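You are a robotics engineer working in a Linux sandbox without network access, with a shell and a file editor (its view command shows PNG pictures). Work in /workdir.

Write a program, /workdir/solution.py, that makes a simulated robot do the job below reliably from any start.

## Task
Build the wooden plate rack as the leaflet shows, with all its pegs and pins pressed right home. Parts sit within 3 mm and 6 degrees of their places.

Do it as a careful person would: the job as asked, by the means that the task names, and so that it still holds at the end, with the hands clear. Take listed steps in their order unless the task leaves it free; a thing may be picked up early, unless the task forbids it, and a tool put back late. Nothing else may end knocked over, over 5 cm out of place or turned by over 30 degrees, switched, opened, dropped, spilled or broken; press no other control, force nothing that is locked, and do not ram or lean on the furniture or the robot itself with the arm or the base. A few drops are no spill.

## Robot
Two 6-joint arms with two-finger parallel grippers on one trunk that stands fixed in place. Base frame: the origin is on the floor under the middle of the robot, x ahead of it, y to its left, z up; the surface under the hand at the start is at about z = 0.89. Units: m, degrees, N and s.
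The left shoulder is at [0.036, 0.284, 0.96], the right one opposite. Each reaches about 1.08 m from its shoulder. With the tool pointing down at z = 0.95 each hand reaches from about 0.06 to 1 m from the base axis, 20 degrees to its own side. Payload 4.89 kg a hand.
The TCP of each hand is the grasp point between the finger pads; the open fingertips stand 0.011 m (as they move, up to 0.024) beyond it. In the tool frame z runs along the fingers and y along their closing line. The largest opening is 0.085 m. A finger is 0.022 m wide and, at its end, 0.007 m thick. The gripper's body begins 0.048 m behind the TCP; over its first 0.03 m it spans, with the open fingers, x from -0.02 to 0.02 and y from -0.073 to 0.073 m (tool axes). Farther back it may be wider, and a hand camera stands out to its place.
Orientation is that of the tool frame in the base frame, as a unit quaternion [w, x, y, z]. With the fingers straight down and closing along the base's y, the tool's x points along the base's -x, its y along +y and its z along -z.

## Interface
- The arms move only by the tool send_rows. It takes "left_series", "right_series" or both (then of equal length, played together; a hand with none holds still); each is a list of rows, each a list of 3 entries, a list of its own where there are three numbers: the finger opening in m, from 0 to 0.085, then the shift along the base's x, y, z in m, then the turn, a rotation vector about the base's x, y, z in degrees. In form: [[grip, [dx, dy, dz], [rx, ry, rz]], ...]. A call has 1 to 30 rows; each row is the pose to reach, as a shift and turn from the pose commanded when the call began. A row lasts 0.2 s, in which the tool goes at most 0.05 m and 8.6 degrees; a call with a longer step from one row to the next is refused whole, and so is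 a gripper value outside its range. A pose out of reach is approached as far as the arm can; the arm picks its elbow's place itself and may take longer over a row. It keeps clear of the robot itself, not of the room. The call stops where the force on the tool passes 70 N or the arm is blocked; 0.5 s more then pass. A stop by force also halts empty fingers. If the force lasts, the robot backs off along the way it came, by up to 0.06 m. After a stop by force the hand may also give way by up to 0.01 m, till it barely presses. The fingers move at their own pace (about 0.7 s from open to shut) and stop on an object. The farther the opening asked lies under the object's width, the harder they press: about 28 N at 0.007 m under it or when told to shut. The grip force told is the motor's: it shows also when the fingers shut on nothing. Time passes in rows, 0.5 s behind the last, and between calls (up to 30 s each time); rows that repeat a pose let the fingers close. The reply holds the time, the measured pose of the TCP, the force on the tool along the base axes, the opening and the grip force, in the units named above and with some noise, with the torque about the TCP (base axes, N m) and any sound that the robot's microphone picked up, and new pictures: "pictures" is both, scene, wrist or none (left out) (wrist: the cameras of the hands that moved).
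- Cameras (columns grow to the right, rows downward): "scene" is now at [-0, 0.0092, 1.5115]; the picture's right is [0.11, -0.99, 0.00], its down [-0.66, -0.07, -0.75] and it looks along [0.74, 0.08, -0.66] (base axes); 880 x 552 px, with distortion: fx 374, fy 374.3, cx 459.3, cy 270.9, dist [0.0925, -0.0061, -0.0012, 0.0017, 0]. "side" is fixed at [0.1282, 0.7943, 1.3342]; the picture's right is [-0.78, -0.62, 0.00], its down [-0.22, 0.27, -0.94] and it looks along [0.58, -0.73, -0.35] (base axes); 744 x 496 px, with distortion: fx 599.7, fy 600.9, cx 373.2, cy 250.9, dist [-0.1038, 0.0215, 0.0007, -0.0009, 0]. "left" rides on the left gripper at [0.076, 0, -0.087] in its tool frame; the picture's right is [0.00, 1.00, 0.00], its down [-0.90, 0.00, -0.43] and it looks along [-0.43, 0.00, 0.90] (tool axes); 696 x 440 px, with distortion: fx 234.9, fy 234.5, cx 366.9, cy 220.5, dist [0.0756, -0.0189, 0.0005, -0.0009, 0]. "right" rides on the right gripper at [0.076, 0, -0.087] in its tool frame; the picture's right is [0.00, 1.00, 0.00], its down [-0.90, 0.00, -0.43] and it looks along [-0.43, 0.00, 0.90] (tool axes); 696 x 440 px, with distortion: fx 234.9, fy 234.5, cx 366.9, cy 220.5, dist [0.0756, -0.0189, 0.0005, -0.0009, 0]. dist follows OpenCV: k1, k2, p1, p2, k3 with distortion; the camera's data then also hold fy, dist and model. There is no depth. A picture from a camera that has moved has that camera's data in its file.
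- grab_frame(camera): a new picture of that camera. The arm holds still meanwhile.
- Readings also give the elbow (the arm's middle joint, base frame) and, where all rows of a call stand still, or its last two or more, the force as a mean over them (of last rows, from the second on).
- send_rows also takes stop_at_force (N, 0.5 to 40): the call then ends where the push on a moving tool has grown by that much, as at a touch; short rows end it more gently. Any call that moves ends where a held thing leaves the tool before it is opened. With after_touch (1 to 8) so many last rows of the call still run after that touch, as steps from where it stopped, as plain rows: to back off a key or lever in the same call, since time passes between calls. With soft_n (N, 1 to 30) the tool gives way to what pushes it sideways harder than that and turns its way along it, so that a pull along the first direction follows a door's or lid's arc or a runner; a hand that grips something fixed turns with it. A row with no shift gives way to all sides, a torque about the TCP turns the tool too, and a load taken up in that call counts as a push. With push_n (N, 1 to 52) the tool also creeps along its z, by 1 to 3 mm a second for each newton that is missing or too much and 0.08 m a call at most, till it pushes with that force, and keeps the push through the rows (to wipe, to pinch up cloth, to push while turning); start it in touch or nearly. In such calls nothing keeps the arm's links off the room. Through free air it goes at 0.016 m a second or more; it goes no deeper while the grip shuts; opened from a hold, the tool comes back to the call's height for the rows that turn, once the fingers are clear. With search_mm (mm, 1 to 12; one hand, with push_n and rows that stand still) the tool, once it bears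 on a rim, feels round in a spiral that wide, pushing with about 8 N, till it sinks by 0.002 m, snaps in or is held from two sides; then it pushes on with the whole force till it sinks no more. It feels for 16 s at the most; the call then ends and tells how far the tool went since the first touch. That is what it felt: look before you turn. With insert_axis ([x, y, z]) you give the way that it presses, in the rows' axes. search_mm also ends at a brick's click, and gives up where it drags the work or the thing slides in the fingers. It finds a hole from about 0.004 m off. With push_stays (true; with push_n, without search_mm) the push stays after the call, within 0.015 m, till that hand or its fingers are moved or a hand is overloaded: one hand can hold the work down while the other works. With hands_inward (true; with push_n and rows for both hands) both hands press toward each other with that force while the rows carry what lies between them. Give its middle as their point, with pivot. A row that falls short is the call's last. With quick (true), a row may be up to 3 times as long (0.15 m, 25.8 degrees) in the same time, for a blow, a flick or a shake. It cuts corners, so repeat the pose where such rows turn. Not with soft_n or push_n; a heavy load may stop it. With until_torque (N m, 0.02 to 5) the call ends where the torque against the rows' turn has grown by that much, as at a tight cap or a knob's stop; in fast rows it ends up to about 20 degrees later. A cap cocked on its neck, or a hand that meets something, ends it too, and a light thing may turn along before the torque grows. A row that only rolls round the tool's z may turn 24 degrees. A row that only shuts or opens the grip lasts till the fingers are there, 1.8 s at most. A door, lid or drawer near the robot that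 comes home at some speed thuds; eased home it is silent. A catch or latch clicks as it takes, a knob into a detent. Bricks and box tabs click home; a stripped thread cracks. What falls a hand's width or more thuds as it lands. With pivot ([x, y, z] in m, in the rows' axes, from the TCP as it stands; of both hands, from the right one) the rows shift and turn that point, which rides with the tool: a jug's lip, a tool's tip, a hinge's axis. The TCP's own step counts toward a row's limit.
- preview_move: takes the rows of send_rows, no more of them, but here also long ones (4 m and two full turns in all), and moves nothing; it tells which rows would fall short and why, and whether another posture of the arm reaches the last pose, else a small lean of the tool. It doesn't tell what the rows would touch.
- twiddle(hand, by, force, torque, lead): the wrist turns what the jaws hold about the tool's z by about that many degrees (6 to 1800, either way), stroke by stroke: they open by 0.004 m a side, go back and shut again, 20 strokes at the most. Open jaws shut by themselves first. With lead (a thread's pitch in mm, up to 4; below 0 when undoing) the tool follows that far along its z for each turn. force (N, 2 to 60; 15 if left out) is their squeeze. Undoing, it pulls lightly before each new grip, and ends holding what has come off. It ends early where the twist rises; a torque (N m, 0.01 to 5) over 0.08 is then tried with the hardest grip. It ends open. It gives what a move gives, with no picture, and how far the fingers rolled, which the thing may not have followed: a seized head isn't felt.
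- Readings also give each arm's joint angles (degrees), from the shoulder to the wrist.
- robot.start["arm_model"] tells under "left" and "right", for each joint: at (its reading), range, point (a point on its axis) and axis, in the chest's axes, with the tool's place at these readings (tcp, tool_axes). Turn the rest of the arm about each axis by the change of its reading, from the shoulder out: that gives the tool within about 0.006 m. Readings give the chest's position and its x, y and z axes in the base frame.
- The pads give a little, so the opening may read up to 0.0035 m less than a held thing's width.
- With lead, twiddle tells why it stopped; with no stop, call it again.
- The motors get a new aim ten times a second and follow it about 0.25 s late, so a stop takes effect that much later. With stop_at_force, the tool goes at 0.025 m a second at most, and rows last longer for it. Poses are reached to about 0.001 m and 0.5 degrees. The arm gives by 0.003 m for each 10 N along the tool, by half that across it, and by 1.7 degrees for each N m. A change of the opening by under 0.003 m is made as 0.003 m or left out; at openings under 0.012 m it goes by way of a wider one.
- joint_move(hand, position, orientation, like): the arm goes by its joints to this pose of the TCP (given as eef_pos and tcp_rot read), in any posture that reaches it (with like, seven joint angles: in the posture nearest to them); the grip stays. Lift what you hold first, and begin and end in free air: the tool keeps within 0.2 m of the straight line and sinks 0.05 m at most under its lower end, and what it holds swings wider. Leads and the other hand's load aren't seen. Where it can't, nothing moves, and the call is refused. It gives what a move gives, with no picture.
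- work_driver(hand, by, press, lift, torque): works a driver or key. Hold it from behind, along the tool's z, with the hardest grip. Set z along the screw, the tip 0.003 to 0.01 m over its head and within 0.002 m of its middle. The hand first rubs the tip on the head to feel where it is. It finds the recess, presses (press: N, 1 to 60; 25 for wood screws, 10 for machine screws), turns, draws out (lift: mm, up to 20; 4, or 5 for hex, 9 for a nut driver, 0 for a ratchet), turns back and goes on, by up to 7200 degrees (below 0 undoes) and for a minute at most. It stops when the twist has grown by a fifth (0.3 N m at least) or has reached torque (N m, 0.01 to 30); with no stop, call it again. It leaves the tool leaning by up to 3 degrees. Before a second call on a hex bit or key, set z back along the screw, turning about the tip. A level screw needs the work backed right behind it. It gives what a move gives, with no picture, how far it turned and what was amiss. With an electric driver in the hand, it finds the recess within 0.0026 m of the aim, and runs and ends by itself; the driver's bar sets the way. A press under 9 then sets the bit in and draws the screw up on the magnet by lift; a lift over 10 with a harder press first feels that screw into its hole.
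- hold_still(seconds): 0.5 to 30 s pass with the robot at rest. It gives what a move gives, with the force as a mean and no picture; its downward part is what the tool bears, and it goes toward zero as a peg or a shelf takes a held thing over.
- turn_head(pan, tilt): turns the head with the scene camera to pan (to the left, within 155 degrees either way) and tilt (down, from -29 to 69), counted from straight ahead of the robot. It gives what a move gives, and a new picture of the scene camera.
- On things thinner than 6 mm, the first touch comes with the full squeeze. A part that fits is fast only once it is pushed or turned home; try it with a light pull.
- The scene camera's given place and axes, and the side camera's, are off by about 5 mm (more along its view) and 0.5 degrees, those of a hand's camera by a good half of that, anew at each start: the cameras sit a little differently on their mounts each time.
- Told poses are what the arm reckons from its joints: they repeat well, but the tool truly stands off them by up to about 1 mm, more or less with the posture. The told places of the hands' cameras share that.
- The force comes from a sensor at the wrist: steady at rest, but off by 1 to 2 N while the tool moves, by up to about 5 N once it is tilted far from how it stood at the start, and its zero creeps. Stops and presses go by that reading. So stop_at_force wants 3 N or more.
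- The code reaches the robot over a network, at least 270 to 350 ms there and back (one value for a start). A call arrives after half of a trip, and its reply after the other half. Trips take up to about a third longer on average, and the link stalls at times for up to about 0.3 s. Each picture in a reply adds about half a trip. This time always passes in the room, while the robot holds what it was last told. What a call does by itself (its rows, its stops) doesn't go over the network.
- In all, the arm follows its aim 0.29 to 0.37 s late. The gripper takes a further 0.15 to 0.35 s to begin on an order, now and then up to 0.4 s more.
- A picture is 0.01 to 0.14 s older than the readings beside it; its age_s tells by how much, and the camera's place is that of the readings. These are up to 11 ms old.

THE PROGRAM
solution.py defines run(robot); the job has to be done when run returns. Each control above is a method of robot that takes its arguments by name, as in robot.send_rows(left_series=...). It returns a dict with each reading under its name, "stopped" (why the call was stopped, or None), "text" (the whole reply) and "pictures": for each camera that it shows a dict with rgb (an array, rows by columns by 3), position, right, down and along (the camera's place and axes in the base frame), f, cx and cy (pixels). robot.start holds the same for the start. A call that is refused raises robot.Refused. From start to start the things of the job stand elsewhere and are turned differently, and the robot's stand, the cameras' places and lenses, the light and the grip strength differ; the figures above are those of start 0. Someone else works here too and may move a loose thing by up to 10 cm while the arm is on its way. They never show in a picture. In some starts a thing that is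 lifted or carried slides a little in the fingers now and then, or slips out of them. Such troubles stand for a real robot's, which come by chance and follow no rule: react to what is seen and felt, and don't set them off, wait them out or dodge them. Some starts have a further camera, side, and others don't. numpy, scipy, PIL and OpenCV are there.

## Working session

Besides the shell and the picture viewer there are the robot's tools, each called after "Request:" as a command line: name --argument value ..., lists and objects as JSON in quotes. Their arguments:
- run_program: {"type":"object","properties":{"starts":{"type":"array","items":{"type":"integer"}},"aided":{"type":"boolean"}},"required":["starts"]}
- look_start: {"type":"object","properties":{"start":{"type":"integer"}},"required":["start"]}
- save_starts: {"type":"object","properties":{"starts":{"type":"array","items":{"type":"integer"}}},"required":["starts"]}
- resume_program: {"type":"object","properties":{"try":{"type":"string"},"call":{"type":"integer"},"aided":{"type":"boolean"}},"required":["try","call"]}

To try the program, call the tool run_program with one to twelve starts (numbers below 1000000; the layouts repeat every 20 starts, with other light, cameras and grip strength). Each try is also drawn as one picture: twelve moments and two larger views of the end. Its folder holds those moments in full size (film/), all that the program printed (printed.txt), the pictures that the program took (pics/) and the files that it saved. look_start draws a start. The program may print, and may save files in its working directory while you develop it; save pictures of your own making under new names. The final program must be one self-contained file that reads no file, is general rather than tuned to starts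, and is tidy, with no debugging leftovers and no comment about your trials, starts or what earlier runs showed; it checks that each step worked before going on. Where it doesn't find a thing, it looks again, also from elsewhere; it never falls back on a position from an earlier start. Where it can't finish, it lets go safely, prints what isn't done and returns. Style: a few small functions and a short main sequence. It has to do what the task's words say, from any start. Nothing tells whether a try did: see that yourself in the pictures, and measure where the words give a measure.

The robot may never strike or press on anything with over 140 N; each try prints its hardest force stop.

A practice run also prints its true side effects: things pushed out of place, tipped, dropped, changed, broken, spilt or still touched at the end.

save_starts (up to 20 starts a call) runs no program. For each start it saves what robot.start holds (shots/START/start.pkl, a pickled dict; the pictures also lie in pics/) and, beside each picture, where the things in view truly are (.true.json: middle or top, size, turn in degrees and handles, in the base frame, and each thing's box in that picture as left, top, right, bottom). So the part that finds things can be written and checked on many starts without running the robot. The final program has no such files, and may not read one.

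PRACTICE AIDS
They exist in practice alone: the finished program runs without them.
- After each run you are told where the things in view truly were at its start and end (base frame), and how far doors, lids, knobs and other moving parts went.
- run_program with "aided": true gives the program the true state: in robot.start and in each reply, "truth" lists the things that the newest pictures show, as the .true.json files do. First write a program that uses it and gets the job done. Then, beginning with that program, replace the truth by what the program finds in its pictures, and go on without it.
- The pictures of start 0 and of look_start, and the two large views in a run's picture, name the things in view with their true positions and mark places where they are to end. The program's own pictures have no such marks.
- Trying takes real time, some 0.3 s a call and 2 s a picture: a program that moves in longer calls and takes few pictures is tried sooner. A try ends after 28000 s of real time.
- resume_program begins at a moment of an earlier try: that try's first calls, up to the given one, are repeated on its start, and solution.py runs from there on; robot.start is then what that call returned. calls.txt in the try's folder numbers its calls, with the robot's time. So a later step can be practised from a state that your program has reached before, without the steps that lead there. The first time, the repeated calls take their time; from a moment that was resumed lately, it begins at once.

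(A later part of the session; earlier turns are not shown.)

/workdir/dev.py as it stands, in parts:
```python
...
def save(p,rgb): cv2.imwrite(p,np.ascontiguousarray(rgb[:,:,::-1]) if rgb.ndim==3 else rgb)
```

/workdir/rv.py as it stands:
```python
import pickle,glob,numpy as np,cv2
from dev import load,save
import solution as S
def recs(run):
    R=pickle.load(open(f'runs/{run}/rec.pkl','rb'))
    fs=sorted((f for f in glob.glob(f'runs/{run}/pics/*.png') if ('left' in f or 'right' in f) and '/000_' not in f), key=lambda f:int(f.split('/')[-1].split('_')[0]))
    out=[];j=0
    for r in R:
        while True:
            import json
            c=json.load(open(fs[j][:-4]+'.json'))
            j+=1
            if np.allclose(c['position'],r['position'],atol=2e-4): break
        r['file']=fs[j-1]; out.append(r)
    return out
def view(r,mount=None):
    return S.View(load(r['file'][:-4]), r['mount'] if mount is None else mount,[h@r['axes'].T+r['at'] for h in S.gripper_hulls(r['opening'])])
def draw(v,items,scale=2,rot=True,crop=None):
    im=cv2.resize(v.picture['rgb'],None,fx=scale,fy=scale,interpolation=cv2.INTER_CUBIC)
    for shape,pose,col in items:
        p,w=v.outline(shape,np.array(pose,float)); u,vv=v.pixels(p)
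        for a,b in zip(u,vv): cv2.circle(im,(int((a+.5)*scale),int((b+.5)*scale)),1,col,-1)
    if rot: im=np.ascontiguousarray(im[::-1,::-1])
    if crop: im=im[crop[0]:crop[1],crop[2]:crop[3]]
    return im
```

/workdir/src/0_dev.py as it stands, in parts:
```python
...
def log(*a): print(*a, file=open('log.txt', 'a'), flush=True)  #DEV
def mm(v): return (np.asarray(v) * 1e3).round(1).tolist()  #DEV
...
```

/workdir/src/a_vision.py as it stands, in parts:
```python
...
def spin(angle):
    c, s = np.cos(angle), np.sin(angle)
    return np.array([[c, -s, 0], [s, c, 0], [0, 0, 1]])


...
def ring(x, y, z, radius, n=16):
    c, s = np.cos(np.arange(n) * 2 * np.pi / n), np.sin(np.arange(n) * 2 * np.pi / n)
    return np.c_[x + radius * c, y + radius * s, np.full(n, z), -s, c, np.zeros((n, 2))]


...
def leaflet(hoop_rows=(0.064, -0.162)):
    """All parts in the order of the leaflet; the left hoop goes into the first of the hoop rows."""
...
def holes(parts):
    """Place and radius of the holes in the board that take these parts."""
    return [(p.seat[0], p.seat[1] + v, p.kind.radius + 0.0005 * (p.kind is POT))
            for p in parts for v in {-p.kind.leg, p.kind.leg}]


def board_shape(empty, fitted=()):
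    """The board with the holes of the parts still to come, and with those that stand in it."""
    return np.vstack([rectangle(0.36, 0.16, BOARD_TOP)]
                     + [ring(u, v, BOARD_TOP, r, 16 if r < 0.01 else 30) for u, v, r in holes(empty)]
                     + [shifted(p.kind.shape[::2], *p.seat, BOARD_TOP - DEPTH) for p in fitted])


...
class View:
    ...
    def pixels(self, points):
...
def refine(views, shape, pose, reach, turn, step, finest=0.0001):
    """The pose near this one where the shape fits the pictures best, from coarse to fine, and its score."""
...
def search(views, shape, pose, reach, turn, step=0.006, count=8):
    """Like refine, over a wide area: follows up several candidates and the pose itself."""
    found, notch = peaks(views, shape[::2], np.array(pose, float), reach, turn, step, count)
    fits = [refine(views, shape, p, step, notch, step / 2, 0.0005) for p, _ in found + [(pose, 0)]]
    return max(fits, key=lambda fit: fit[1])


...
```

```bash
cd /workdir && for s in 4 8 17; do echo == $s; cut -c1-230 runs/010_start$s/log.txt | grep -v "heard" | tail -42; done
```

```text
== 4
  touch True 0.2 [-0.4, -0.2, 0.8]
  tip [-0.8, 0.9, 83.9] 0.21 low board [0.7, 0.6] 0.27 slack [-0.5, 1.4, 0.8]
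  in 16.0 xy [-0.3, 0.6] [-0.8, 0.1, 5.8]
  pushed 17.3 [-1.1, -0.5, 1.3]
  press 2.0 2.0 [-0.4, 0.1, 1.0]
  press 2.0 -4.0 [-0.2, -3.6, 12.6]
green-tipped pin tray [-0.3, -0.2] -0.1 0.53 part [-0.1, -0.3] 0.38 slack [-0.2, 1.5, 0.9]
  board [0.4, 0.2] -0.15 0.19 0.31 
  touch True -0.7 [-0.4, 0.1, 0.6]
  tip [-3.7, -0.7, 87.3] 0.31 low board [-0.1, 0.3] 0.12 slack [-0.4, 1.1, 0.7]
  in -0.1 xy [0.6, -0.2] [0.1, -0.2, 1.1]
  SEARCH 2.0 xy [-2.1, -0.4] [1.5, -0.4, 7.9]
  pushed 2.0 [1.5, -0.4, 7.9]
  RETRY
  board [-0.1, 0.2] 0.08 0.19 0.31 
  touch True -1.7 [-0.1, 0.0, 0.8]
  tip [-7.4, 1.2, 85.6] 0.10 low board [-2.3, 0.3] 0.10 slack [-0.2, 1.5, 0.6]
  in 1.0 xy [0.2, 0.1] [0.1, -0.3, 0.3]
  SEARCH 3.2 xy [-1.0, 1.4] [-1.0, -2.4, 8.8]
  pushed 3.2 [-1.0, -2.4, 8.8]
  RETRY
  board [-0.4, -0.1] 0.07 0.19 0.32 
  touch True -2.9 [-0.1, -0.7, 0.9]
  tip [-13.8, -2.1, 82.6] 0.19 low board [1.7, -0.0] 0.08 slack [0.0, 1.2, 1.1]
  in 0.9 xy [1.0, 0.2] [0.5, -0.6, 0.8]
  SEARCH 2.5 xy [-1.2, 0.1] [0.9, -0.7, 6.9]
  pushed 2.5 [0.9, -0.7, 6.9]
  RETRY
  board [0.4, 0.0] -0.14 0.19 0.31 
  touch True -1.2 [-0.1, -0.8, 1.1]
  tip [-20.4, -6.5, 81.6] 0.01 low board [-0.1, 0.1] 0.09 slack [-0.3, 1.3, 0.8]
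  in 3.8 xy [0.4, 0.3] [0.9, -0.9, 0.4]
  SEARCH 4.9 xy [-0.9, 1.9] [-0.1, -2.8, 8.4]
  pushed 6.8 [0.1, -0.4, -0.7]
  RETRY
  board [0.0, 0.4] 0.0 0.19 0.31 
  touch True -5.3 [0.1, -0.2, 1.4]
  tip [-13.6, -3.0, 76.3] 0.01 low board [-0.3, -0.4] 0.11 slack [-0.4, 1.1, 1.0]
  in 1.3 xy [-0.2, -0.5] [0.6, -0.7, -0.1]
  SEARCH 5.3 xy [-0.1, -1.8] [-1.0, 0.3, 7.8]
  pushed 6.8 [0.2, -0.7, 0.8]
  RETRY
== 8
  board [2.0, -1.0] 0.25 0.22 0.36 
  touch True -0.5 [1.5, -0.3, 1.3]
  tip [-1.1, -0.5, 82.7] 0.24 low board [-0.1, 0.0] 0.30 slack [0.8, 0.7, 0.9]
  in 15.5 xy [0.5, 0.3] [0.0, -0.4, 7.8]
  pushed 18.0 [0.0, 0.4, 0.5]
  press 1.3 1.3 [1.1, 1.3, 2.0]
green-tipped pin tray [1.1, 0.4] -0.1 0.58 part [-0.1, 0.0] 0.42 slack [1.0, 1.3, 1.0]
  board [-0.5, 0.6] -0.3 0.21 0.35 
  touch True -0.3 [0.2, 0.5, 1.3]
  tip [-4.5, -0.0, 88.1] 0.29 low board [-0.1, 0.0] 0.13 slack [0.5, 0.9, 0.8]
  in 0.4 xy [0.3, 0.5] [0.3, -0.1, 2.2]
  SEARCH 3.2 xy [-1.3, -0.7] [1.8, -1.4, 9.2]
  pushed 3.2 [1.8, -1.4, 9.2]
  RETRY
  board [0.1, -0.3] 0.11 0.21 0.35 
  touch True -2.8 [0.6, 0.0, 1.7]
  tip [-10.0, -0.6, 85.2] 0.25 low board [-0.3, 0.1] 0.10 slack [0.8, 0.6, 0.9]
  in 0.6 xy [0.7, 0.0] [1.0, -0.8, 0.9]
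  SEARCH 3.3 xy [0.2, -2.3] [1.2, 1.5, 8.2]
  pushed 3.3 [1.2, 1.5, 8.2]
  RETRY
  board [-0.1, 0.2] -0.15 0.21 0.34 
  touch True -2.7 [0.7, 0.4, 1.8]
  tip [-15.2, -0.7, 82.5] 0.13 low board [-1.1, 0.2] 0.09 slack [0.6, 0.8, 0.6]
  in 2.5 xy [0.5, -0.3] [0.9, 0.1, 1.1]
  SEARCH 4.2 xy [-0.2, -2.8] [1.9, 2.1, 7.0]
  pushed 6.2 [2.1, 0.0, 1.0]
  RETRY
  board [-0.2, -0.2] 0.04 0.21 0.35 
  touch True -4.6 [0.9, 0.3, 1.0]
  tip [-7.1, 1.0, 77.9] 0.05 low board [1.0, 0.6] 0.10 slack [0.8, 0.8, 1.1]
  in -0.1 xy [-0.1, 0.6] [0.7, 0.4, 0.7]
  SEARCH 1.0 xy [-1.0, -0.9] [1.4, 0.3, 8.3]
  pushed 1.0 [1.4, 0.3, 8.3]
  RETRY
  board [0.2, 0.3] -0.12 0.20 0.34 
  touch True -0.7 [1.3, -0.3, 1.2]
  tip [-12.8, 0.3, 77.2] 0.15 low board [-2.1, 0.4] 0.09 slack [0.9, 0.3, 0.8]
  in 1.5 xy [0.1, 0.3] [1.1, -0.8, 1.1]
  SEARCH 3.4 xy [-0.1, -1.5] [-0.2, 3.5, 6.1]
  pushed 3.4 [-0.2, 3.5, 6.1]
  RETRY
== 17
  pushed 16.5 [0.7, 0.4, 1.4]
  press 1.4 0.8 [-0.1, 0.0, 32.8]
short peg tray [-0.2, 0.0] 0.0 0.41 part [1.0, -0.1] 0.51 slack [-2.0, -0.4, 0.9]
  board [-0.3, 0.0] 0.04 0.38 0.40 
  touch True -0.1 [1.4, -0.4, 1.4]
  tip [-0.9, 0.0, 58.3] 0.42 low board [0.2, -0.2] 0.14 slack [-2.1, -0.2, 0.8]
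  in 11.6 xy [0.2, -0.3] [1.2, -0.4, 0.2]
  pushed 16.2 [0.8, -0.6, 1.2]
  press 1.2 0.7 [0.6, -0.5, 31.9]
short peg tray [0.7, -0.2] -0.1 0.39 part [1.1, 0.1] 0.53 slack [-1.7, 0.0, 1.4]
  board [0.1, -0.2] 0.0 0.27 0.31 
  touch True 0.2 [1.2, -0.2, 1.6]
  tip [-1.2, 0.1, 58.4] 0.45 low board [-0.4, -0.0] 0.19 slack [-1.7, -0.3, 0.8]
  in 12.6 xy [0.9, 0.1] [1.5, 0.3, -0.4]
  pushed 17.0 [0.7, 0.2, 1.4]
  press 1.6 0.7 [-0.2, -1.0, 32.2]
short peg tray [-0.5, 0.8] -0.1 0.48 part [0.9, 0.1] 0.49 slack [-1.7, 0.1, 1.1]
  board [-0.3, 0.2] 0.08 0.32 0.34 
  touch True -0.2 [1.2, -0.1, 2.2]
  tip [-1.2, 0.7, 57.7] 0.39 low board [-0.3, 0.2] 0.17 slack [-2.0, -0.4, 0.9]
  in 11.8 xy [0.0, 0.4] [1.3, 0.1, 0.2]
  pushed 16.4 [1.3, 0.2, 1.7]
  press 1.6 0.8 [1.1, -1.4, 32.3]
hoop tray [0.0, -0.3] -0.1 0.60 part [-0.1, -0.1] 0.38 slack [0.6, -1.2, 0.2]
  board [1.3, -1.0] 0.22 0.51 0.56 
  touch True 0.2 [-0.2, -0.5, 1.5]
  tip [0.7, 0.1, 104.6] 0.35 low board [-0.0, -0.0] 0.43 slack [0.2, -1.0, 0.4]
  in 16.1 xy [0.2, -0.0] [-0.9, -0.9, 7.4]
  pushed 22.6 [0.0, -2.5, 11.6]
  RETRY
  board [-0.1, 0.1] 0.04 0.49 0.53 
  touch True -6.5 [-0.9, -0.7, 1.0]
  tip [0.5, -1.1, 98.1] 0.35 low board [-0.4, 0.1] 0.41 slack [0.6, -0.6, 0.2]
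  in 16.3 xy [0.9, 0.1] [-0.6, -0.4, 1.0]
  pushed 22.3 [-0.4, -0.5, 6.9]
  RETRY
  board [-0.1, -0.2] 0.0 0.49 0.52 
  touch True -6.1 [-0.8, -0.3, 1.1]
  tip [0.3, -2.2, 92.0] 0.35 low board [-0.1, 0.4] 0.41 slack [0.8, -0.6, 0.1]
  in 16.5 xy [0.5, -0.1] [-1.0, -0.7, 7.6]
  pushed 22.2 [-0.8, -0.1, 13.4]
  RETRY
```

```bash
cd /workdir && cat > t6.py <<'E'
import sys,numpy as np,cv2
from rv import *
run,tag=sys.argv[1],sys.argv[2]
R=[r for r in recs(run) if r['tag'].startswith(tag)]
ims=[]
for r in R[:int(sys.argv[3])]:
    v=view(r)
    im=draw(v,[],scale=4)
    h,w=im.shape[:2]
    u,vv=v.pixels(r['at']+r['axes']@[0,0,0.07])
    cu,cv=int(w-u*4),int(h-vv*4)
    ims.append(im[max(0,cv-250):max(0,cv-250)+560,cu-260:cu+260])
save('v/a.png',np.hstack(ims))
E
python3 t6.py 010_start8 "gauge green" 3; cp v/a.png v/b.png; python3 t6.py 010_start15 "gauge green" 2; grep -A6 "^green" runs/010_start15/log.txt | cut -c1-200
```

```text
green-tipped pin tray [1.0, 0.7] -0.1 0.56 part [-0.1, -0.1] 0.41 slack [-1.6, -0.3, 1.2]
  board [1.0, -0.3] -0.41 0.22 0.38 
  touch True 0.3 [0.2, 1.3, 0.4]
  tip [-0.2, 0.6, 87.9] 0.23 low board [0.2, 0.8] 0.30 slack [-1.5, -1.0, 1.1]
  in 1.4 xy [0.1, 0.3] [0.9, 1.1, -0.1]
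  SEARCH 12.0 xy [-0.2, 0.6] [1.0, 1.0, 1.2]
   note right  ['heard: snap'] [548.7, 22.7, 986.3] 0.0171 816.5
--
green-tipped pin tray [-0.6, 0.0] 0.0 0.58 part [-0.2, 0.0] 0.42 slack [-1.7, -0.4, 1.1]
  board [-1.6, 0.5] 0.58 0.16 0.25 
  touch True -0.1 [0.8, 1.0, 0.6]
  tip [0.2, -0.2, 88.5] 0.27 low board [0.2, 0.7] 0.18 slack [-1.6, -0.6, 1.2]
  in 2.0 xy [-0.3, 0.4] [1.5, 1.6, -0.3]
  SEARCH 11.8 xy [-0.1, 0.8] [0.6, 0.0, 1.9]
   note right  ['heard: snap'] [546.6, -26.2, 987.0] 0.0177 870.1
```

View /workdir/v/b.png

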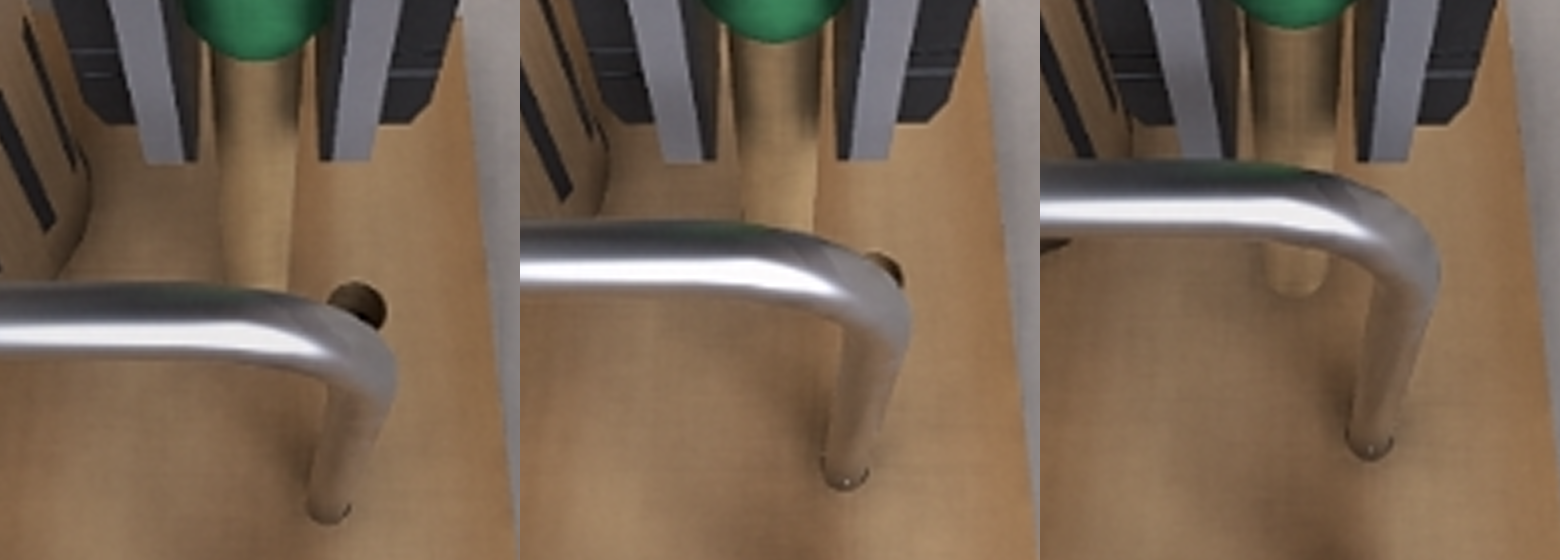

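```bash
cd /workdir && grep -h "press" runs/010*/log.txt | awk '{print $2,$3,$NF}' | tr '\n' ';' | cut -c1-2500; echo; grep -h -E "^  (in|tip|SEARCH)" runs/010_start15/log.txt runs/010_start4/log.txt | cut -c1-110 | head -70
```

```text
0.9 0.1 31.0];1.0 0.3 33.7];0.7 0.1 30.7];0.8 0.0 30.8];0.5 -0.1 31.0];0.9 0.2 31.9];1.2 0.6 32.9];1.5 0.9 31.6];1.4 0.8 31.2];1.3 0.7 31.1];-0.2 -0.2 1.3];0.8 0.8 1.1];1.9 1.9 0.8];1.9 1.4 32.7];1.8 1.3 33.5];0.7 0.2 31.2];0.8 0.2 32.2];0.7 0.1 32.4];0.4 -0.1 31.3];0.5 0.1 32.0];0.4 -0.1 31.7];1.4 0.8 32.8];1.2 0.7 31.9];1.6 0.7 32.2];1.6 0.8 32.3];0.5 -0.0 33.0];0.5 -0.1 30.7];0.6 0.0 32.2];0.7 0.2 32.2];0.4 -0.1 33.4];0.5 0.3 30.7];1.3 0.6 31.1];1.3 0.6 30.6];1.5 0.8 31.6];1.4 0.8 32.2];-0.2 -0.2 1.5];0.7 0.7 1.3];2.0 2.0 1.0];2.0 -4.0 12.6];0.7 0.2 32.3];0.7 0.2 31.9];1.0 0.5 31.8];0.7 0.4 30.7];0.9 0.1 32.4];0.8 0.1 31.7];1.0 0.3 31.3];0.7 0.1 32.8];0.6 -0.0 32.2];0.5 -0.3 33.1];-0.2 -0.2 0.9];0.3 0.3 1.6];1.3 1.3 2.0];

  tip [-0.8, 0.4, 103.4] 0.34 low board [-0.3, -0.0] 0.36 slack [0.9, -1.1, 0.2]
  in 11.7 xy [0.2, -0.3] [-0.2, -0.1, -0.7]
  tip [-1.0, 0.2, 103.5] 0.37 low board [-0.3, 0.2] 0.33 slack [1.0, -1.3, 0.3]
  in 12.0 xy [0.1, 0.3] [-0.1, 0.7, 0.8]
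  tip [-0.6, -0.3, 102.6] 0.31 low board [-0.1, 0.4] 0.37 slack [0.2, -1.3, 0.1]
  in 11.7 xy [-0.3, 0.4] [0.5, -0.6, -1.1]
  tip [0.4, 0.3, 102.8] 0.36 low board [0.0, 0.1] 0.34 slack [1.0, -1.1, 0.1]
  in 11.5 xy [-0.2, -0.1] [0.3, 0.4, -0.4]
  tip [-0.3, 0.2, 102.8] 0.36 low board [0.1, 0.1] 0.36 slack [0.6, -1.4, -0.0]
  in 11.8 xy [0.1, 0.3] [0.1, -0.2, -1.5]
  tip [0.6, 0.4, 103.1] 0.32 low board [-0.3, 0.1] 0.35 slack [0.9, -1.1, 0.2]
  in 1.3 xy [-0.6, -0.2] [0.1, 0.0, 1.9]
  SEARCH 11.3 xy [-1.2, -0.2] [0.4, -0.5, 2.5]
  tip [-1.3, 0.1, 58.3] 0.39 low board [0.2, 0.6] 0.34 slack [-2.0, -0.4, 0.7]
  in 1.3 xy [0.2, 0.3] [0.1, 1.0, 0.4]
  SEARCH 12.0 xy [0.4, 0.7] [0.4, 0.5, 0.9]
  tip [-0.2, 0.3, 58.4] 0.37 low board [0.1, 0.5] 0.32 slack [-1.4, -1.0, 1.2]
  in 1.0 xy [0.1, 0.4] [0.9, 0.3, 1.2]
  SEARCH 11.6 xy [-0.0, -0.7] [1.1, 0.8, 1.7]
  tip [-0.9, 0.6, 58.7] 0.41 low board [0.1, 0.2] 0.34 slack [-1.1, -0.5, 1.0]
  in 11.7 xy [-0.3, 0.6] [0.8, 1.0, -1.0]
  tip [-0.4, 0.4, 58.7] 0.36 low board [0.1, 0.2] 0.31 slack [-1.2, -0.7, 0.9]
  in 11.5 xy [0.2, -0.1] [1.1, 0.3, -1.3]
  tip [0.3, 0.4, 104.7] 0.15 low board [-0.4, 0.0] 0.39 slack [0.3, -1.1, -0.1]
  in 16.3 xy [0.0, 0.2] [0.1, -0.2, 1.7]
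  tip [0.2, 0.3, 103.7] 0.22 low board [-0.1, 0.8] 0.45 slack [-1.3, -0.3, 0.9]
  in 16.1 xy [-0.1, 0.2] [-0.1, 0.5, 1.3]
  tip [-2.0, 3.7, 83.7] 0.17 low board [-0.2, 0.5] 0.29 slack [-1.1, -1.0, 0.9]
  in 0.3 xy [-0.2, -0.5] [0.7, 1.1, 1.0]
  SEARCH 0.7 xy [-0.6, 0.0] [1.2, 0.6, 7.0]
  tip [1.9, 0.0, 83.7] 0.21 low board [0.0, 0.5] 0.29 slack [-1.3, -0.9, 0.9]
  in 16.0 xy [-0.3, -0.1] [-1.0, -0.8, 6.9]
  tip [-0.2, 0.6, 87.9] 0.23 low board [0.2, 0.8] 0.30 slack [-1.5, -1.0, 1.1]
  in 1.4 xy [0.1, 0.3] [0.9, 1.1, -0.1]
  SEARCH 12.0 xy [-0.2, 0.6] [1.0, 1.0, 1.2]
  tip [0.2, -0.2, 88.5] 0.27 low board [0.2, 0.7] 0.18 slack [-1.6, -0.6, 1.2]
  in 2.0 xy [-0.3, 0.4] [1.5, 1.6, -0.3]
  SEARCH 11.8 xy [-0.1, 0.8] [0.6, 0.0, 1.9]
  tip [-0.4, 0.0, 103.3] 0.35 low board [-0.2, 0.0] 0.31 slack [-1.3, -0.2, 0.1]
  in 12.0 xy [0.8, -0.4] [0.5, -0.2, -1.0]
  tip [-0.8, 0.1, 102.9] 0.28 low board [-0.1, -0.2] 0.31 slack [-1.2, -0.2, 0.1]
  in 11.3 xy [0.1, -0.2] [0.5, -0.3, -1.1]
  tip [-0.3, -0.1, 102.5] 0.33 low board [0.0, -0.2] 0.32 slack [-1.5, -0.4, 0.1]
  in 11.7 xy [-0.2, -0.3] [0.4, -0.8, -1.9]
  tip [0.5, -0.5, 103.3] 0.30 low board [-0.0, -0.2] 0.33 slack [-1.0, 0.0, 0.2]
  in 11.8 xy [0.7, -0.4] [-0.2, -1.1, -1.2]
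  tip [-0.8, -0.2, 103.7] 0.31 low board [0.2, -0.2] 0.33 slack [-1.4, -0.1, -0.1]
  in 12.5 xy [-0.1, -0.1] [-0.1, -0.7, -0.9]
  tip [-0.6, 0.0, 103.2] 0.30 low board [-0.0, 0.2] 0.34 slack [-1.3, -0.2, 0.2]
  in 11.9 xy [0.4, -0.2] [0.2, 0.2, -2.2]
  tip [-0.4, 0.0, 57.4] 0.37 low board [0.3, -0.5] 0.15 slack [-0.3, 1.4, 0.7]
  in 12.1 xy [0.3, -0.1] [1.0, -0.6, -1.4]
  tip [-0.5, -0.4, 57.6] 0.35 low board [0.3, 0.2] 0.15 slack [-0.5, 1.6, 0.8]
  in 1.5 xy [-0.3, 0.1] [-0.4, -0.5, 0.1]
  SEARCH 14.7 xy [-0.1, 0.2] [-0.6, -0.5, 0.7]
  tip [-0.4, -0.7, 58.2] 0.40 low board [-0.7, -0.1] 0.18 slack [-0.2, 1.5, 0.9]
  in 0.7 xy [-0.0, 0.4] [-0.1, -0.3, 0.8]
  SEARCH 11.5 xy [0.4, -0.3] [0.5, 0.0, 1.7]
  tip [0.1, -0.2, 58.2] 0.35 low board [-0.1, 0.1] 0.16 slack [-0.0, 1.1, 1.0]
  in 1.2 xy [-0.0, 0.0] [-0.1, -0.4, 1.0]
  SEARCH 11.5 xy [0.1, -0.5] [0.1, -0.2, 0.9]
  tip [0.4, 0.7, 105.3] 0.19 low board [0.0, 0.2] 0.39 slack [-1.0, -0.6, 0.2]
  in 16.4 xy [0.1, 0.1] [-0.5, -0.1, 6.9]
  tip [0.2, 0.4, 104.2] 0.12 low board [-0.1, 0.2] 0.31 slack [0.1, 1.1, 0.8]
  in 16.4 xy [-0.1, -0.3] [-0.6, -1.1, 7.0]
  tip [-0.1, 0.5, 97.6] 0.13 low board [0.3, 0.3] 0.29 slack [0.0, 1.0, 0.6]
  in 16.2 xy [0.4, -0.0] [-0.3, -0.3, 1.0]
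  tip [-0.8, 0.9, 83.9] 0.21 low board [0.7, 0.6] 0.27 slack [-0.5, 1.4, 0.8]
  in 16.0 xy [-0.3, 0.6] [-0.8, 0.1, 5.8]
  tip [-3.7, -0.7, 87.3] 0.31 low board [-0.1, 0.3] 0.12 slack [-0.4, 1.1, 0.7]
```

```bash
cd /workdir && python3 t6.py 010_start15 "gauge spoon" 2; cp v/a.png v/b.png;  python3 t6.py 010_start15 "gauge hoop" 2; python3 -c "
import cv2,numpy as np
cv2.imwrite('v/c.png',np.hstack([cv2.imread('v/b.png'),cv2.imread('v/a.png')]))"
```

```text
(no output)
```

View /workdir/v/c.png

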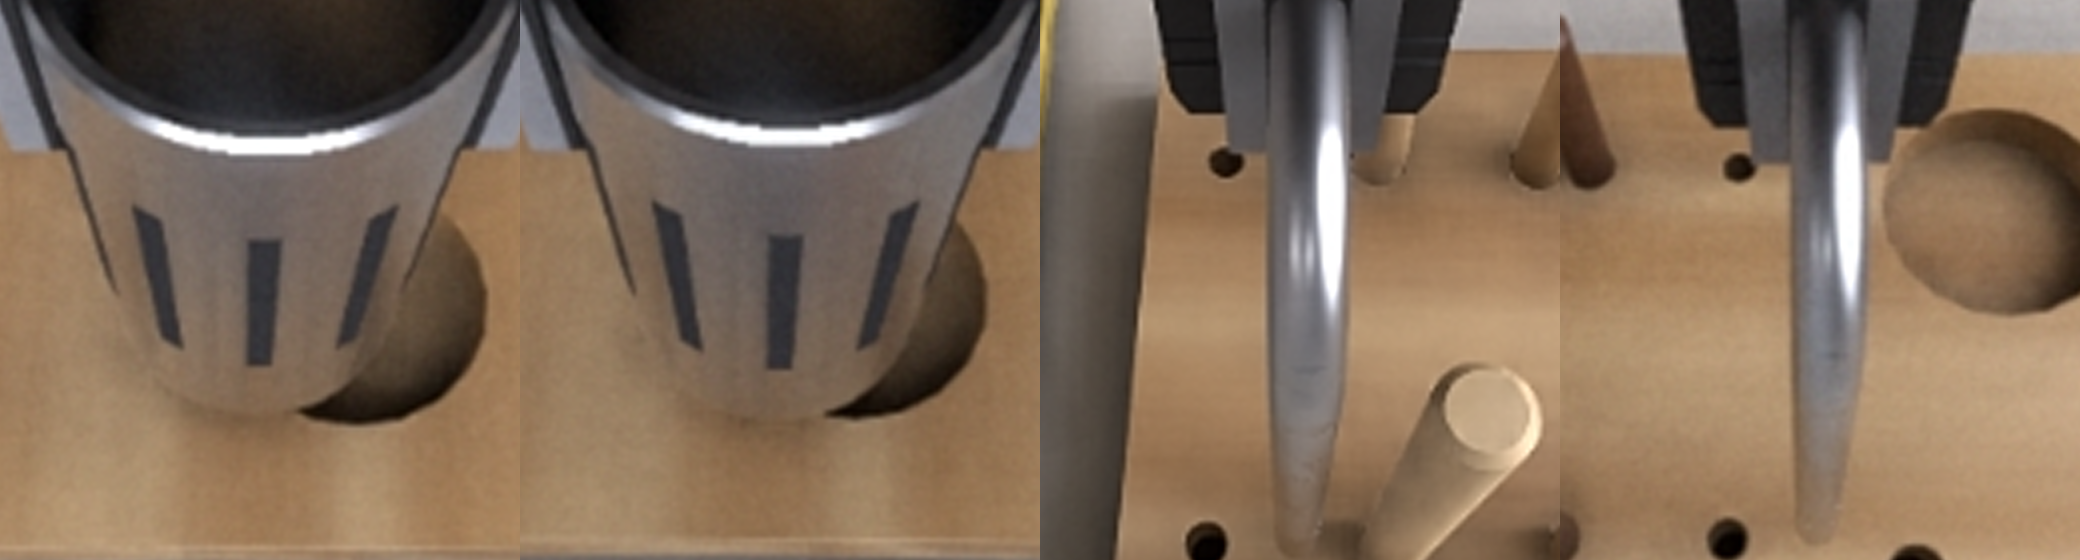

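```bash
cd /workdir && cat > t7.py <<'E'
import sys,numpy as np,cv2
from rv import *
from dev import rays
r=[r for r in recs('010_start15') if r['tag']=='gauge spoon pot'][1]
v=view(r)
foot=r['at']+r['axes']@[0.0019,0,0.0837]
yaw=np.arctan2(-r['axes'][0,1],r['axes'][1,1])
# unwrap cylinder
th=np.radians(np.arange(90,270,0.25)); zs=np.arange(0.1,-0.005,-0.000125)
T,Z=np.meshgrid(th,zs)
P=np.stack([foot[0]+0.0275*np.cos(T+yaw),foot[1]+0.0275*np.sin(T+yaw),foot[2]+Z],-1)
u,w=v.pixels(P)
im=cv2.remap(v.picture['rgb'],u.astype('f4'),w.astype('f4'),cv2.INTER_CUBIC)
for z in range(0,100,10):
    y=int((0.1-z/1000)/0.000125); cv2.line(im,(0,y),(30,y),(255,0,0),1); cv2.putText(im,str(z),(32,y+4),0,0.4,(255,255,0))
save('v/a.png',im)
E
python3 t7.py
cat > t8.py <<'E'
import sys,numpy as np,re
from rv import *
for run in sys.argv[1:]:
    R=recs(run); lines=[l for l in open(f'runs/{run}/log.txt') if re.match(r'  (tip|in|SEARCH|RETRY|press)',l)]
    txt=''.join(lines).split('  tip')[1:]
    G=[(R[i-1],r) for i,r in enumerate(R) if r['tag'].startswith('gauge')]
    cal=[l for l in open(f'runs/{run}/log.txt') if l.startswith('calib')][-1]
    m=re.findall(r'\[([-\d.]+), ([-\d.]+)\] ([-\d.]+)',cal)[0]
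    board=np.array([float(m[0])/1e3,float(m[1])/1e3,np.radians(float(m[2]))])
    todo=S.leaflet(); fitted=[]
    for (hi,lo),t in zip(G,txt):
        vh,vl=view(hi),view(lo)
        rough,_=S.search([vh],S.board_shape(todo,fitted),board,0.06,0.2)
        board,_=S.refine([vh],S.board_shape(todo),rough,0.002,0.01,0.0007)
        p=todo[0]
        if p.kind is S.HOOP:
            q=((lo['at']-[*board[:2],0])@S.spin(board[2]))[0]
            p=p._replace(seat=(0.064 if q>0 else -0.162,0))
        sh=np.vstack([S.ring(u,v,S.BOARD_TOP,r,24) for u,v,r in S.holes([p])])
        pose,sc=S.refine([vl],sh,board,0.002,0,0.0005)
        d=(pose-board)*[1,1,0]
        inl=re.search(r'in (\S+) xy (\[.*?\])',t); se=re.search(r'SEARCH (\S+) xy (\[.*?\])',t)
        print(run[-2:],p.kind.name[:5],'ring',S.mm(d[:2]),'%.2f'%sc,'in',*inl.groups(),*(se.groups() if se else ()))
        if 'RETRY' not in t: fitted.append(todo.pop(0))
        if not todo: break
E
python3 t8.py 010_start15 010_start4 | head -36
```

```text
15 long  ring [0.1, 0.3] 0.73 in 11.7 [0.2, -0.3]
15 long  ring [-0.2, 0.3] 0.73 in 12.0 [0.1, 0.3]
15 long  ring [-0.4, 0.0] 0.72 in 11.7 [-0.3, 0.4]
15 long  ring [-0.2, 0.0] 0.73 in 11.5 [-0.2, -0.1]
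15 long  ring [-0.1, -0.3] 0.72 in 11.8 [0.1, 0.3]
15 long  ring [-0.1, 0.3] 0.72 in 1.3 [-0.6, -0.2] 11.3 [-1.2, -0.2]
15 short ring [-0.6, -0.1] 0.64 in 1.3 [0.2, 0.3] 12.0 [0.4, 0.7]
15 short ring [-0.1, -0.3] 0.65 in 1.0 [0.1, 0.4] 11.6 [-0.0, -0.7]
15 short ring [-0.2, -0.3] 0.67 in 11.7 [-0.3, 0.6]
15 short ring [-0.1, -0.5] 0.65 in 11.5 [0.2, -0.1]
15 hoop ring [0.3, -0.3] 0.37 in 16.3 [0.0, 0.2]
15 hoop ring [0.1, 0.8] 0.46 in 16.1 [-0.1, 0.2]
15 spoon ring [-0.5, 0.8] 0.28 in 0.3 [-0.2, -0.5] 0.7 [-0.6, 0.0]
15 spoon ring [-0.6, 0.6] 0.25 in 16.0 [-0.3, -0.1]
15 green ring [-0.7, -0.1] 0.69 in 1.4 [0.1, 0.3] 12.0 [-0.2, 0.6]
15 green ring [-0.8, 0.1] 0.68 in 2.0 [-0.3, 0.4] 11.8 [-0.1, 0.8]
t4 long  ring [0.1, -0.1] 0.76 in 12.0 [0.8, -0.4]
t4 long  ring [0.1, -0.2] 0.75 in 11.3 [0.1, -0.2]
t4 long  ring [-0.1, -0.3] 0.77 in 11.7 [-0.2, -0.3]
t4 long  ring [0.1, -0.1] 0.74 in 11.8 [0.7, -0.4]
t4 long  ring [0.1, 0.0] 0.72 in 12.5 [-0.1, -0.1]
t4 long  ring [0.1, 0.1] 0.72 in 11.9 [0.4, -0.2]
t4 short ring [-0.2, -0.5] 0.69 in 12.1 [0.3, -0.1]
t4 short ring [-0.1, 0.1] 0.63 in 1.5 [-0.3, 0.1] 14.7 [-0.1, 0.2]
t4 short ring [0.7, -0.4] 0.69 in 0.7 [-0.0, 0.4] 11.5 [0.4, -0.3]
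t4 short ring [0.2, -0.2] 0.66 in 1.2 [-0.0, 0.0] 11.5 [0.1, -0.5]
t4 hoop ring [0.2, 0.0] 0.36 in 16.4 [0.1, 0.1]
t4 hoop ring [0.2, 0.2] 0.34 in 16.4 [-0.1, -0.3]
t4 hoop ring [0.3, -0.3] 0.34 in 16.2 [0.4, -0.0]
t4 spoon ring [-0.6, 0.7] 0.28 in 16.0 [-0.3, 0.6]
t4 green ring [-0.4, 0.1] 0.23 in -0.1 [0.6, -0.2] 2.0 [-2.1, -0.4]
t4 green ring [2.2, -0.6] 0.15 in 1.0 [0.2, 0.1] 3.2 [-1.0, 1.4]
t4 green ring [1.9, 2.7] 0.12 in 0.9 [1.0, 0.2] 2.5 [-1.2, 0.1]
t4 green ring [0.4, 0.2] 0.10 in 3.8 [0.4, 0.3] 4.9 [-0.9, 1.9]
t4 green ring [-0.7, -0.6] 0.17 in 1.3 [-0.2, -0.5] 5.3 [-0.1, -1.8]
```

View /workdir/v/a.png

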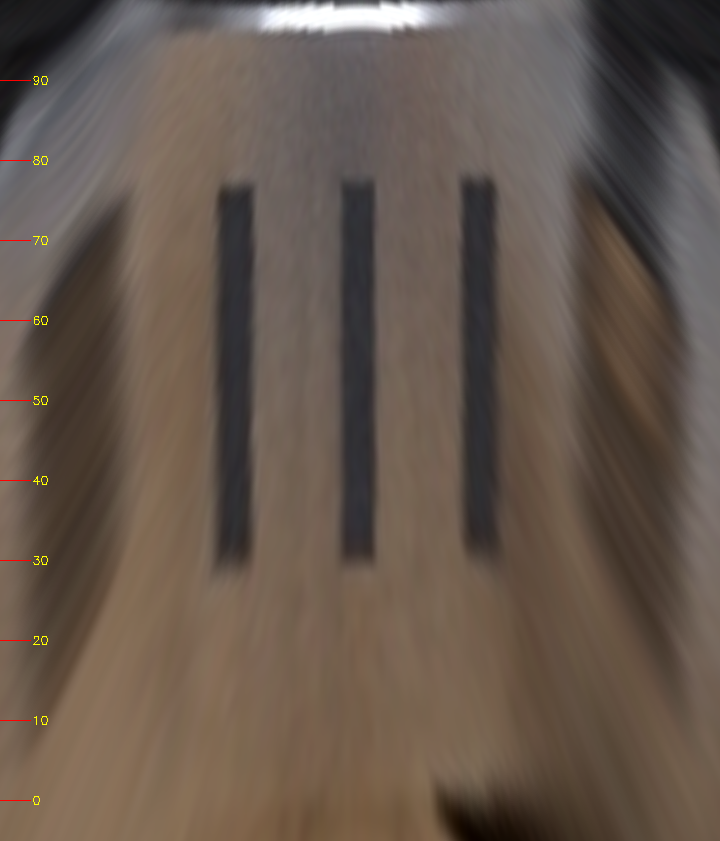

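```bash
cd /workdir && cat runs/*/log.txt runs/*/printed.txt 2>/dev/null | grep -E "note|STOP|stopped" | sed -E 's/[-0-9.]+/N/g' | cut -c1-220 | sort | uniq -c | sort -rn | head -20; sed -n 1,12p runs/010_start15/calls.txt | cut -c1-200
```

```text
    108    note right stopped in row N (right hand): the force on the tool changed by as much as was asked; the commanded pose now l [] [N, N, N] N N
     99    note left stopped in row N (left hand): the force on the tool changed by as much as was asked; the commanded pose now li [] [N, N, N] N N
     63    note left  ['heard: snap'] [N, N, N] N N
     51    note right  ['heard: snap'] [N, N, N] N N
     39    note left stopped in row N (left hand): the force on the tool changed by as much as was asked; the commanded pose now l [] [N, N, N] N N
     35    note right stopped in row N (right hand): the force on the tool changed by as much as was asked; the commanded pose now l ['heard: snap'] [N, N, N] N N
     33    note left stopped in row N (left hand): the force on the tool changed by as much as was asked; the commanded pose now li ['heard: snap'] [N, N, N] N N
     30    note left stopped in row N (left hand): the force on the tool changed by as much as was asked; the commanded pose now lies on the row's line, as far along as the tool got ['heard: snap'] [N, N, N] N N
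     29    note right stopped in row N (right hand): the force on the tool changed by as much as was asked; the commanded pose now  [] [N, N, N] N N
     28    note right stopped in row N (right hand): it sank and bears again, or is held from two sides; the commanded pose is now t ['the right tool went since the first touch: [N, N, N]'] [N, N, N] N N
     26    note right stopped in row N (right hand): it sank and bears again, or is held from two sides; the commanded pose is now the measured one ['the right tool went since the first touch: [N, N, N]'] [N, N, N] N N
     25    note right stopped in row N (right hand): the force on the tool changed by as much as was asked; the commanded pose now lies on the row's line, as far along as the tool got ['heard: snap'] [N, N, N] N N
     21    note left stopped in row N (left hand): it sank and bears again, or is held from two sides; the commanded pose is now th ['the left tool went since the first touch: [N, N, N]'] [N, N, N] N N
     20    note left stopped in row N (left hand): it sank and bears again, or is held from two sides; the commanded pose is now the measured one ['the left tool went since the first touch: [N, N, N]'] [N, N, N] N N
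      7   SEARCH stopped in row N (left hand): it sank and bears again, or is held from two sides; the commanded pose N xy [N, N] [ N N  N]
      6   SEARCH stopped in row N (right hand): it sank and bears again, or is held from two sides; the commanded pos N xy [N, N] [N N N]
      5   SEARCH stopped in row N (right hand): it sank and bears again, or is held from two sides; the commanded pos N xy [N, N] [N N  N]
      5   SEARCH stopped in row N (left hand): it sank and bears again, or is held from two sides; the commanded pose N xy [N, N] [N N  N]
      4   SEARCH stopped in row N (right hand): it sank and bears again, or is held from two sides; the commanded pos N xy [N, N] [ N N  N]
      4    note right stopped in row N (right hand): the held thing left the tool; the commanded pose is now the measured one [] [N, N, N] N N
1 3.1 s send_rows
2 6.2 s send_rows
3 7.7 s turn_head
4 19.7 s send_rows
5 20.0 s grab_frame
6 23.8 s send_rows
7 24.1 s grab_frame
8 27.8 s send_rows
9 28.1 s grab_frame
10 31.9 s send_rows
11 32.2 s grab_frame
12 39.9 s send_rows
```

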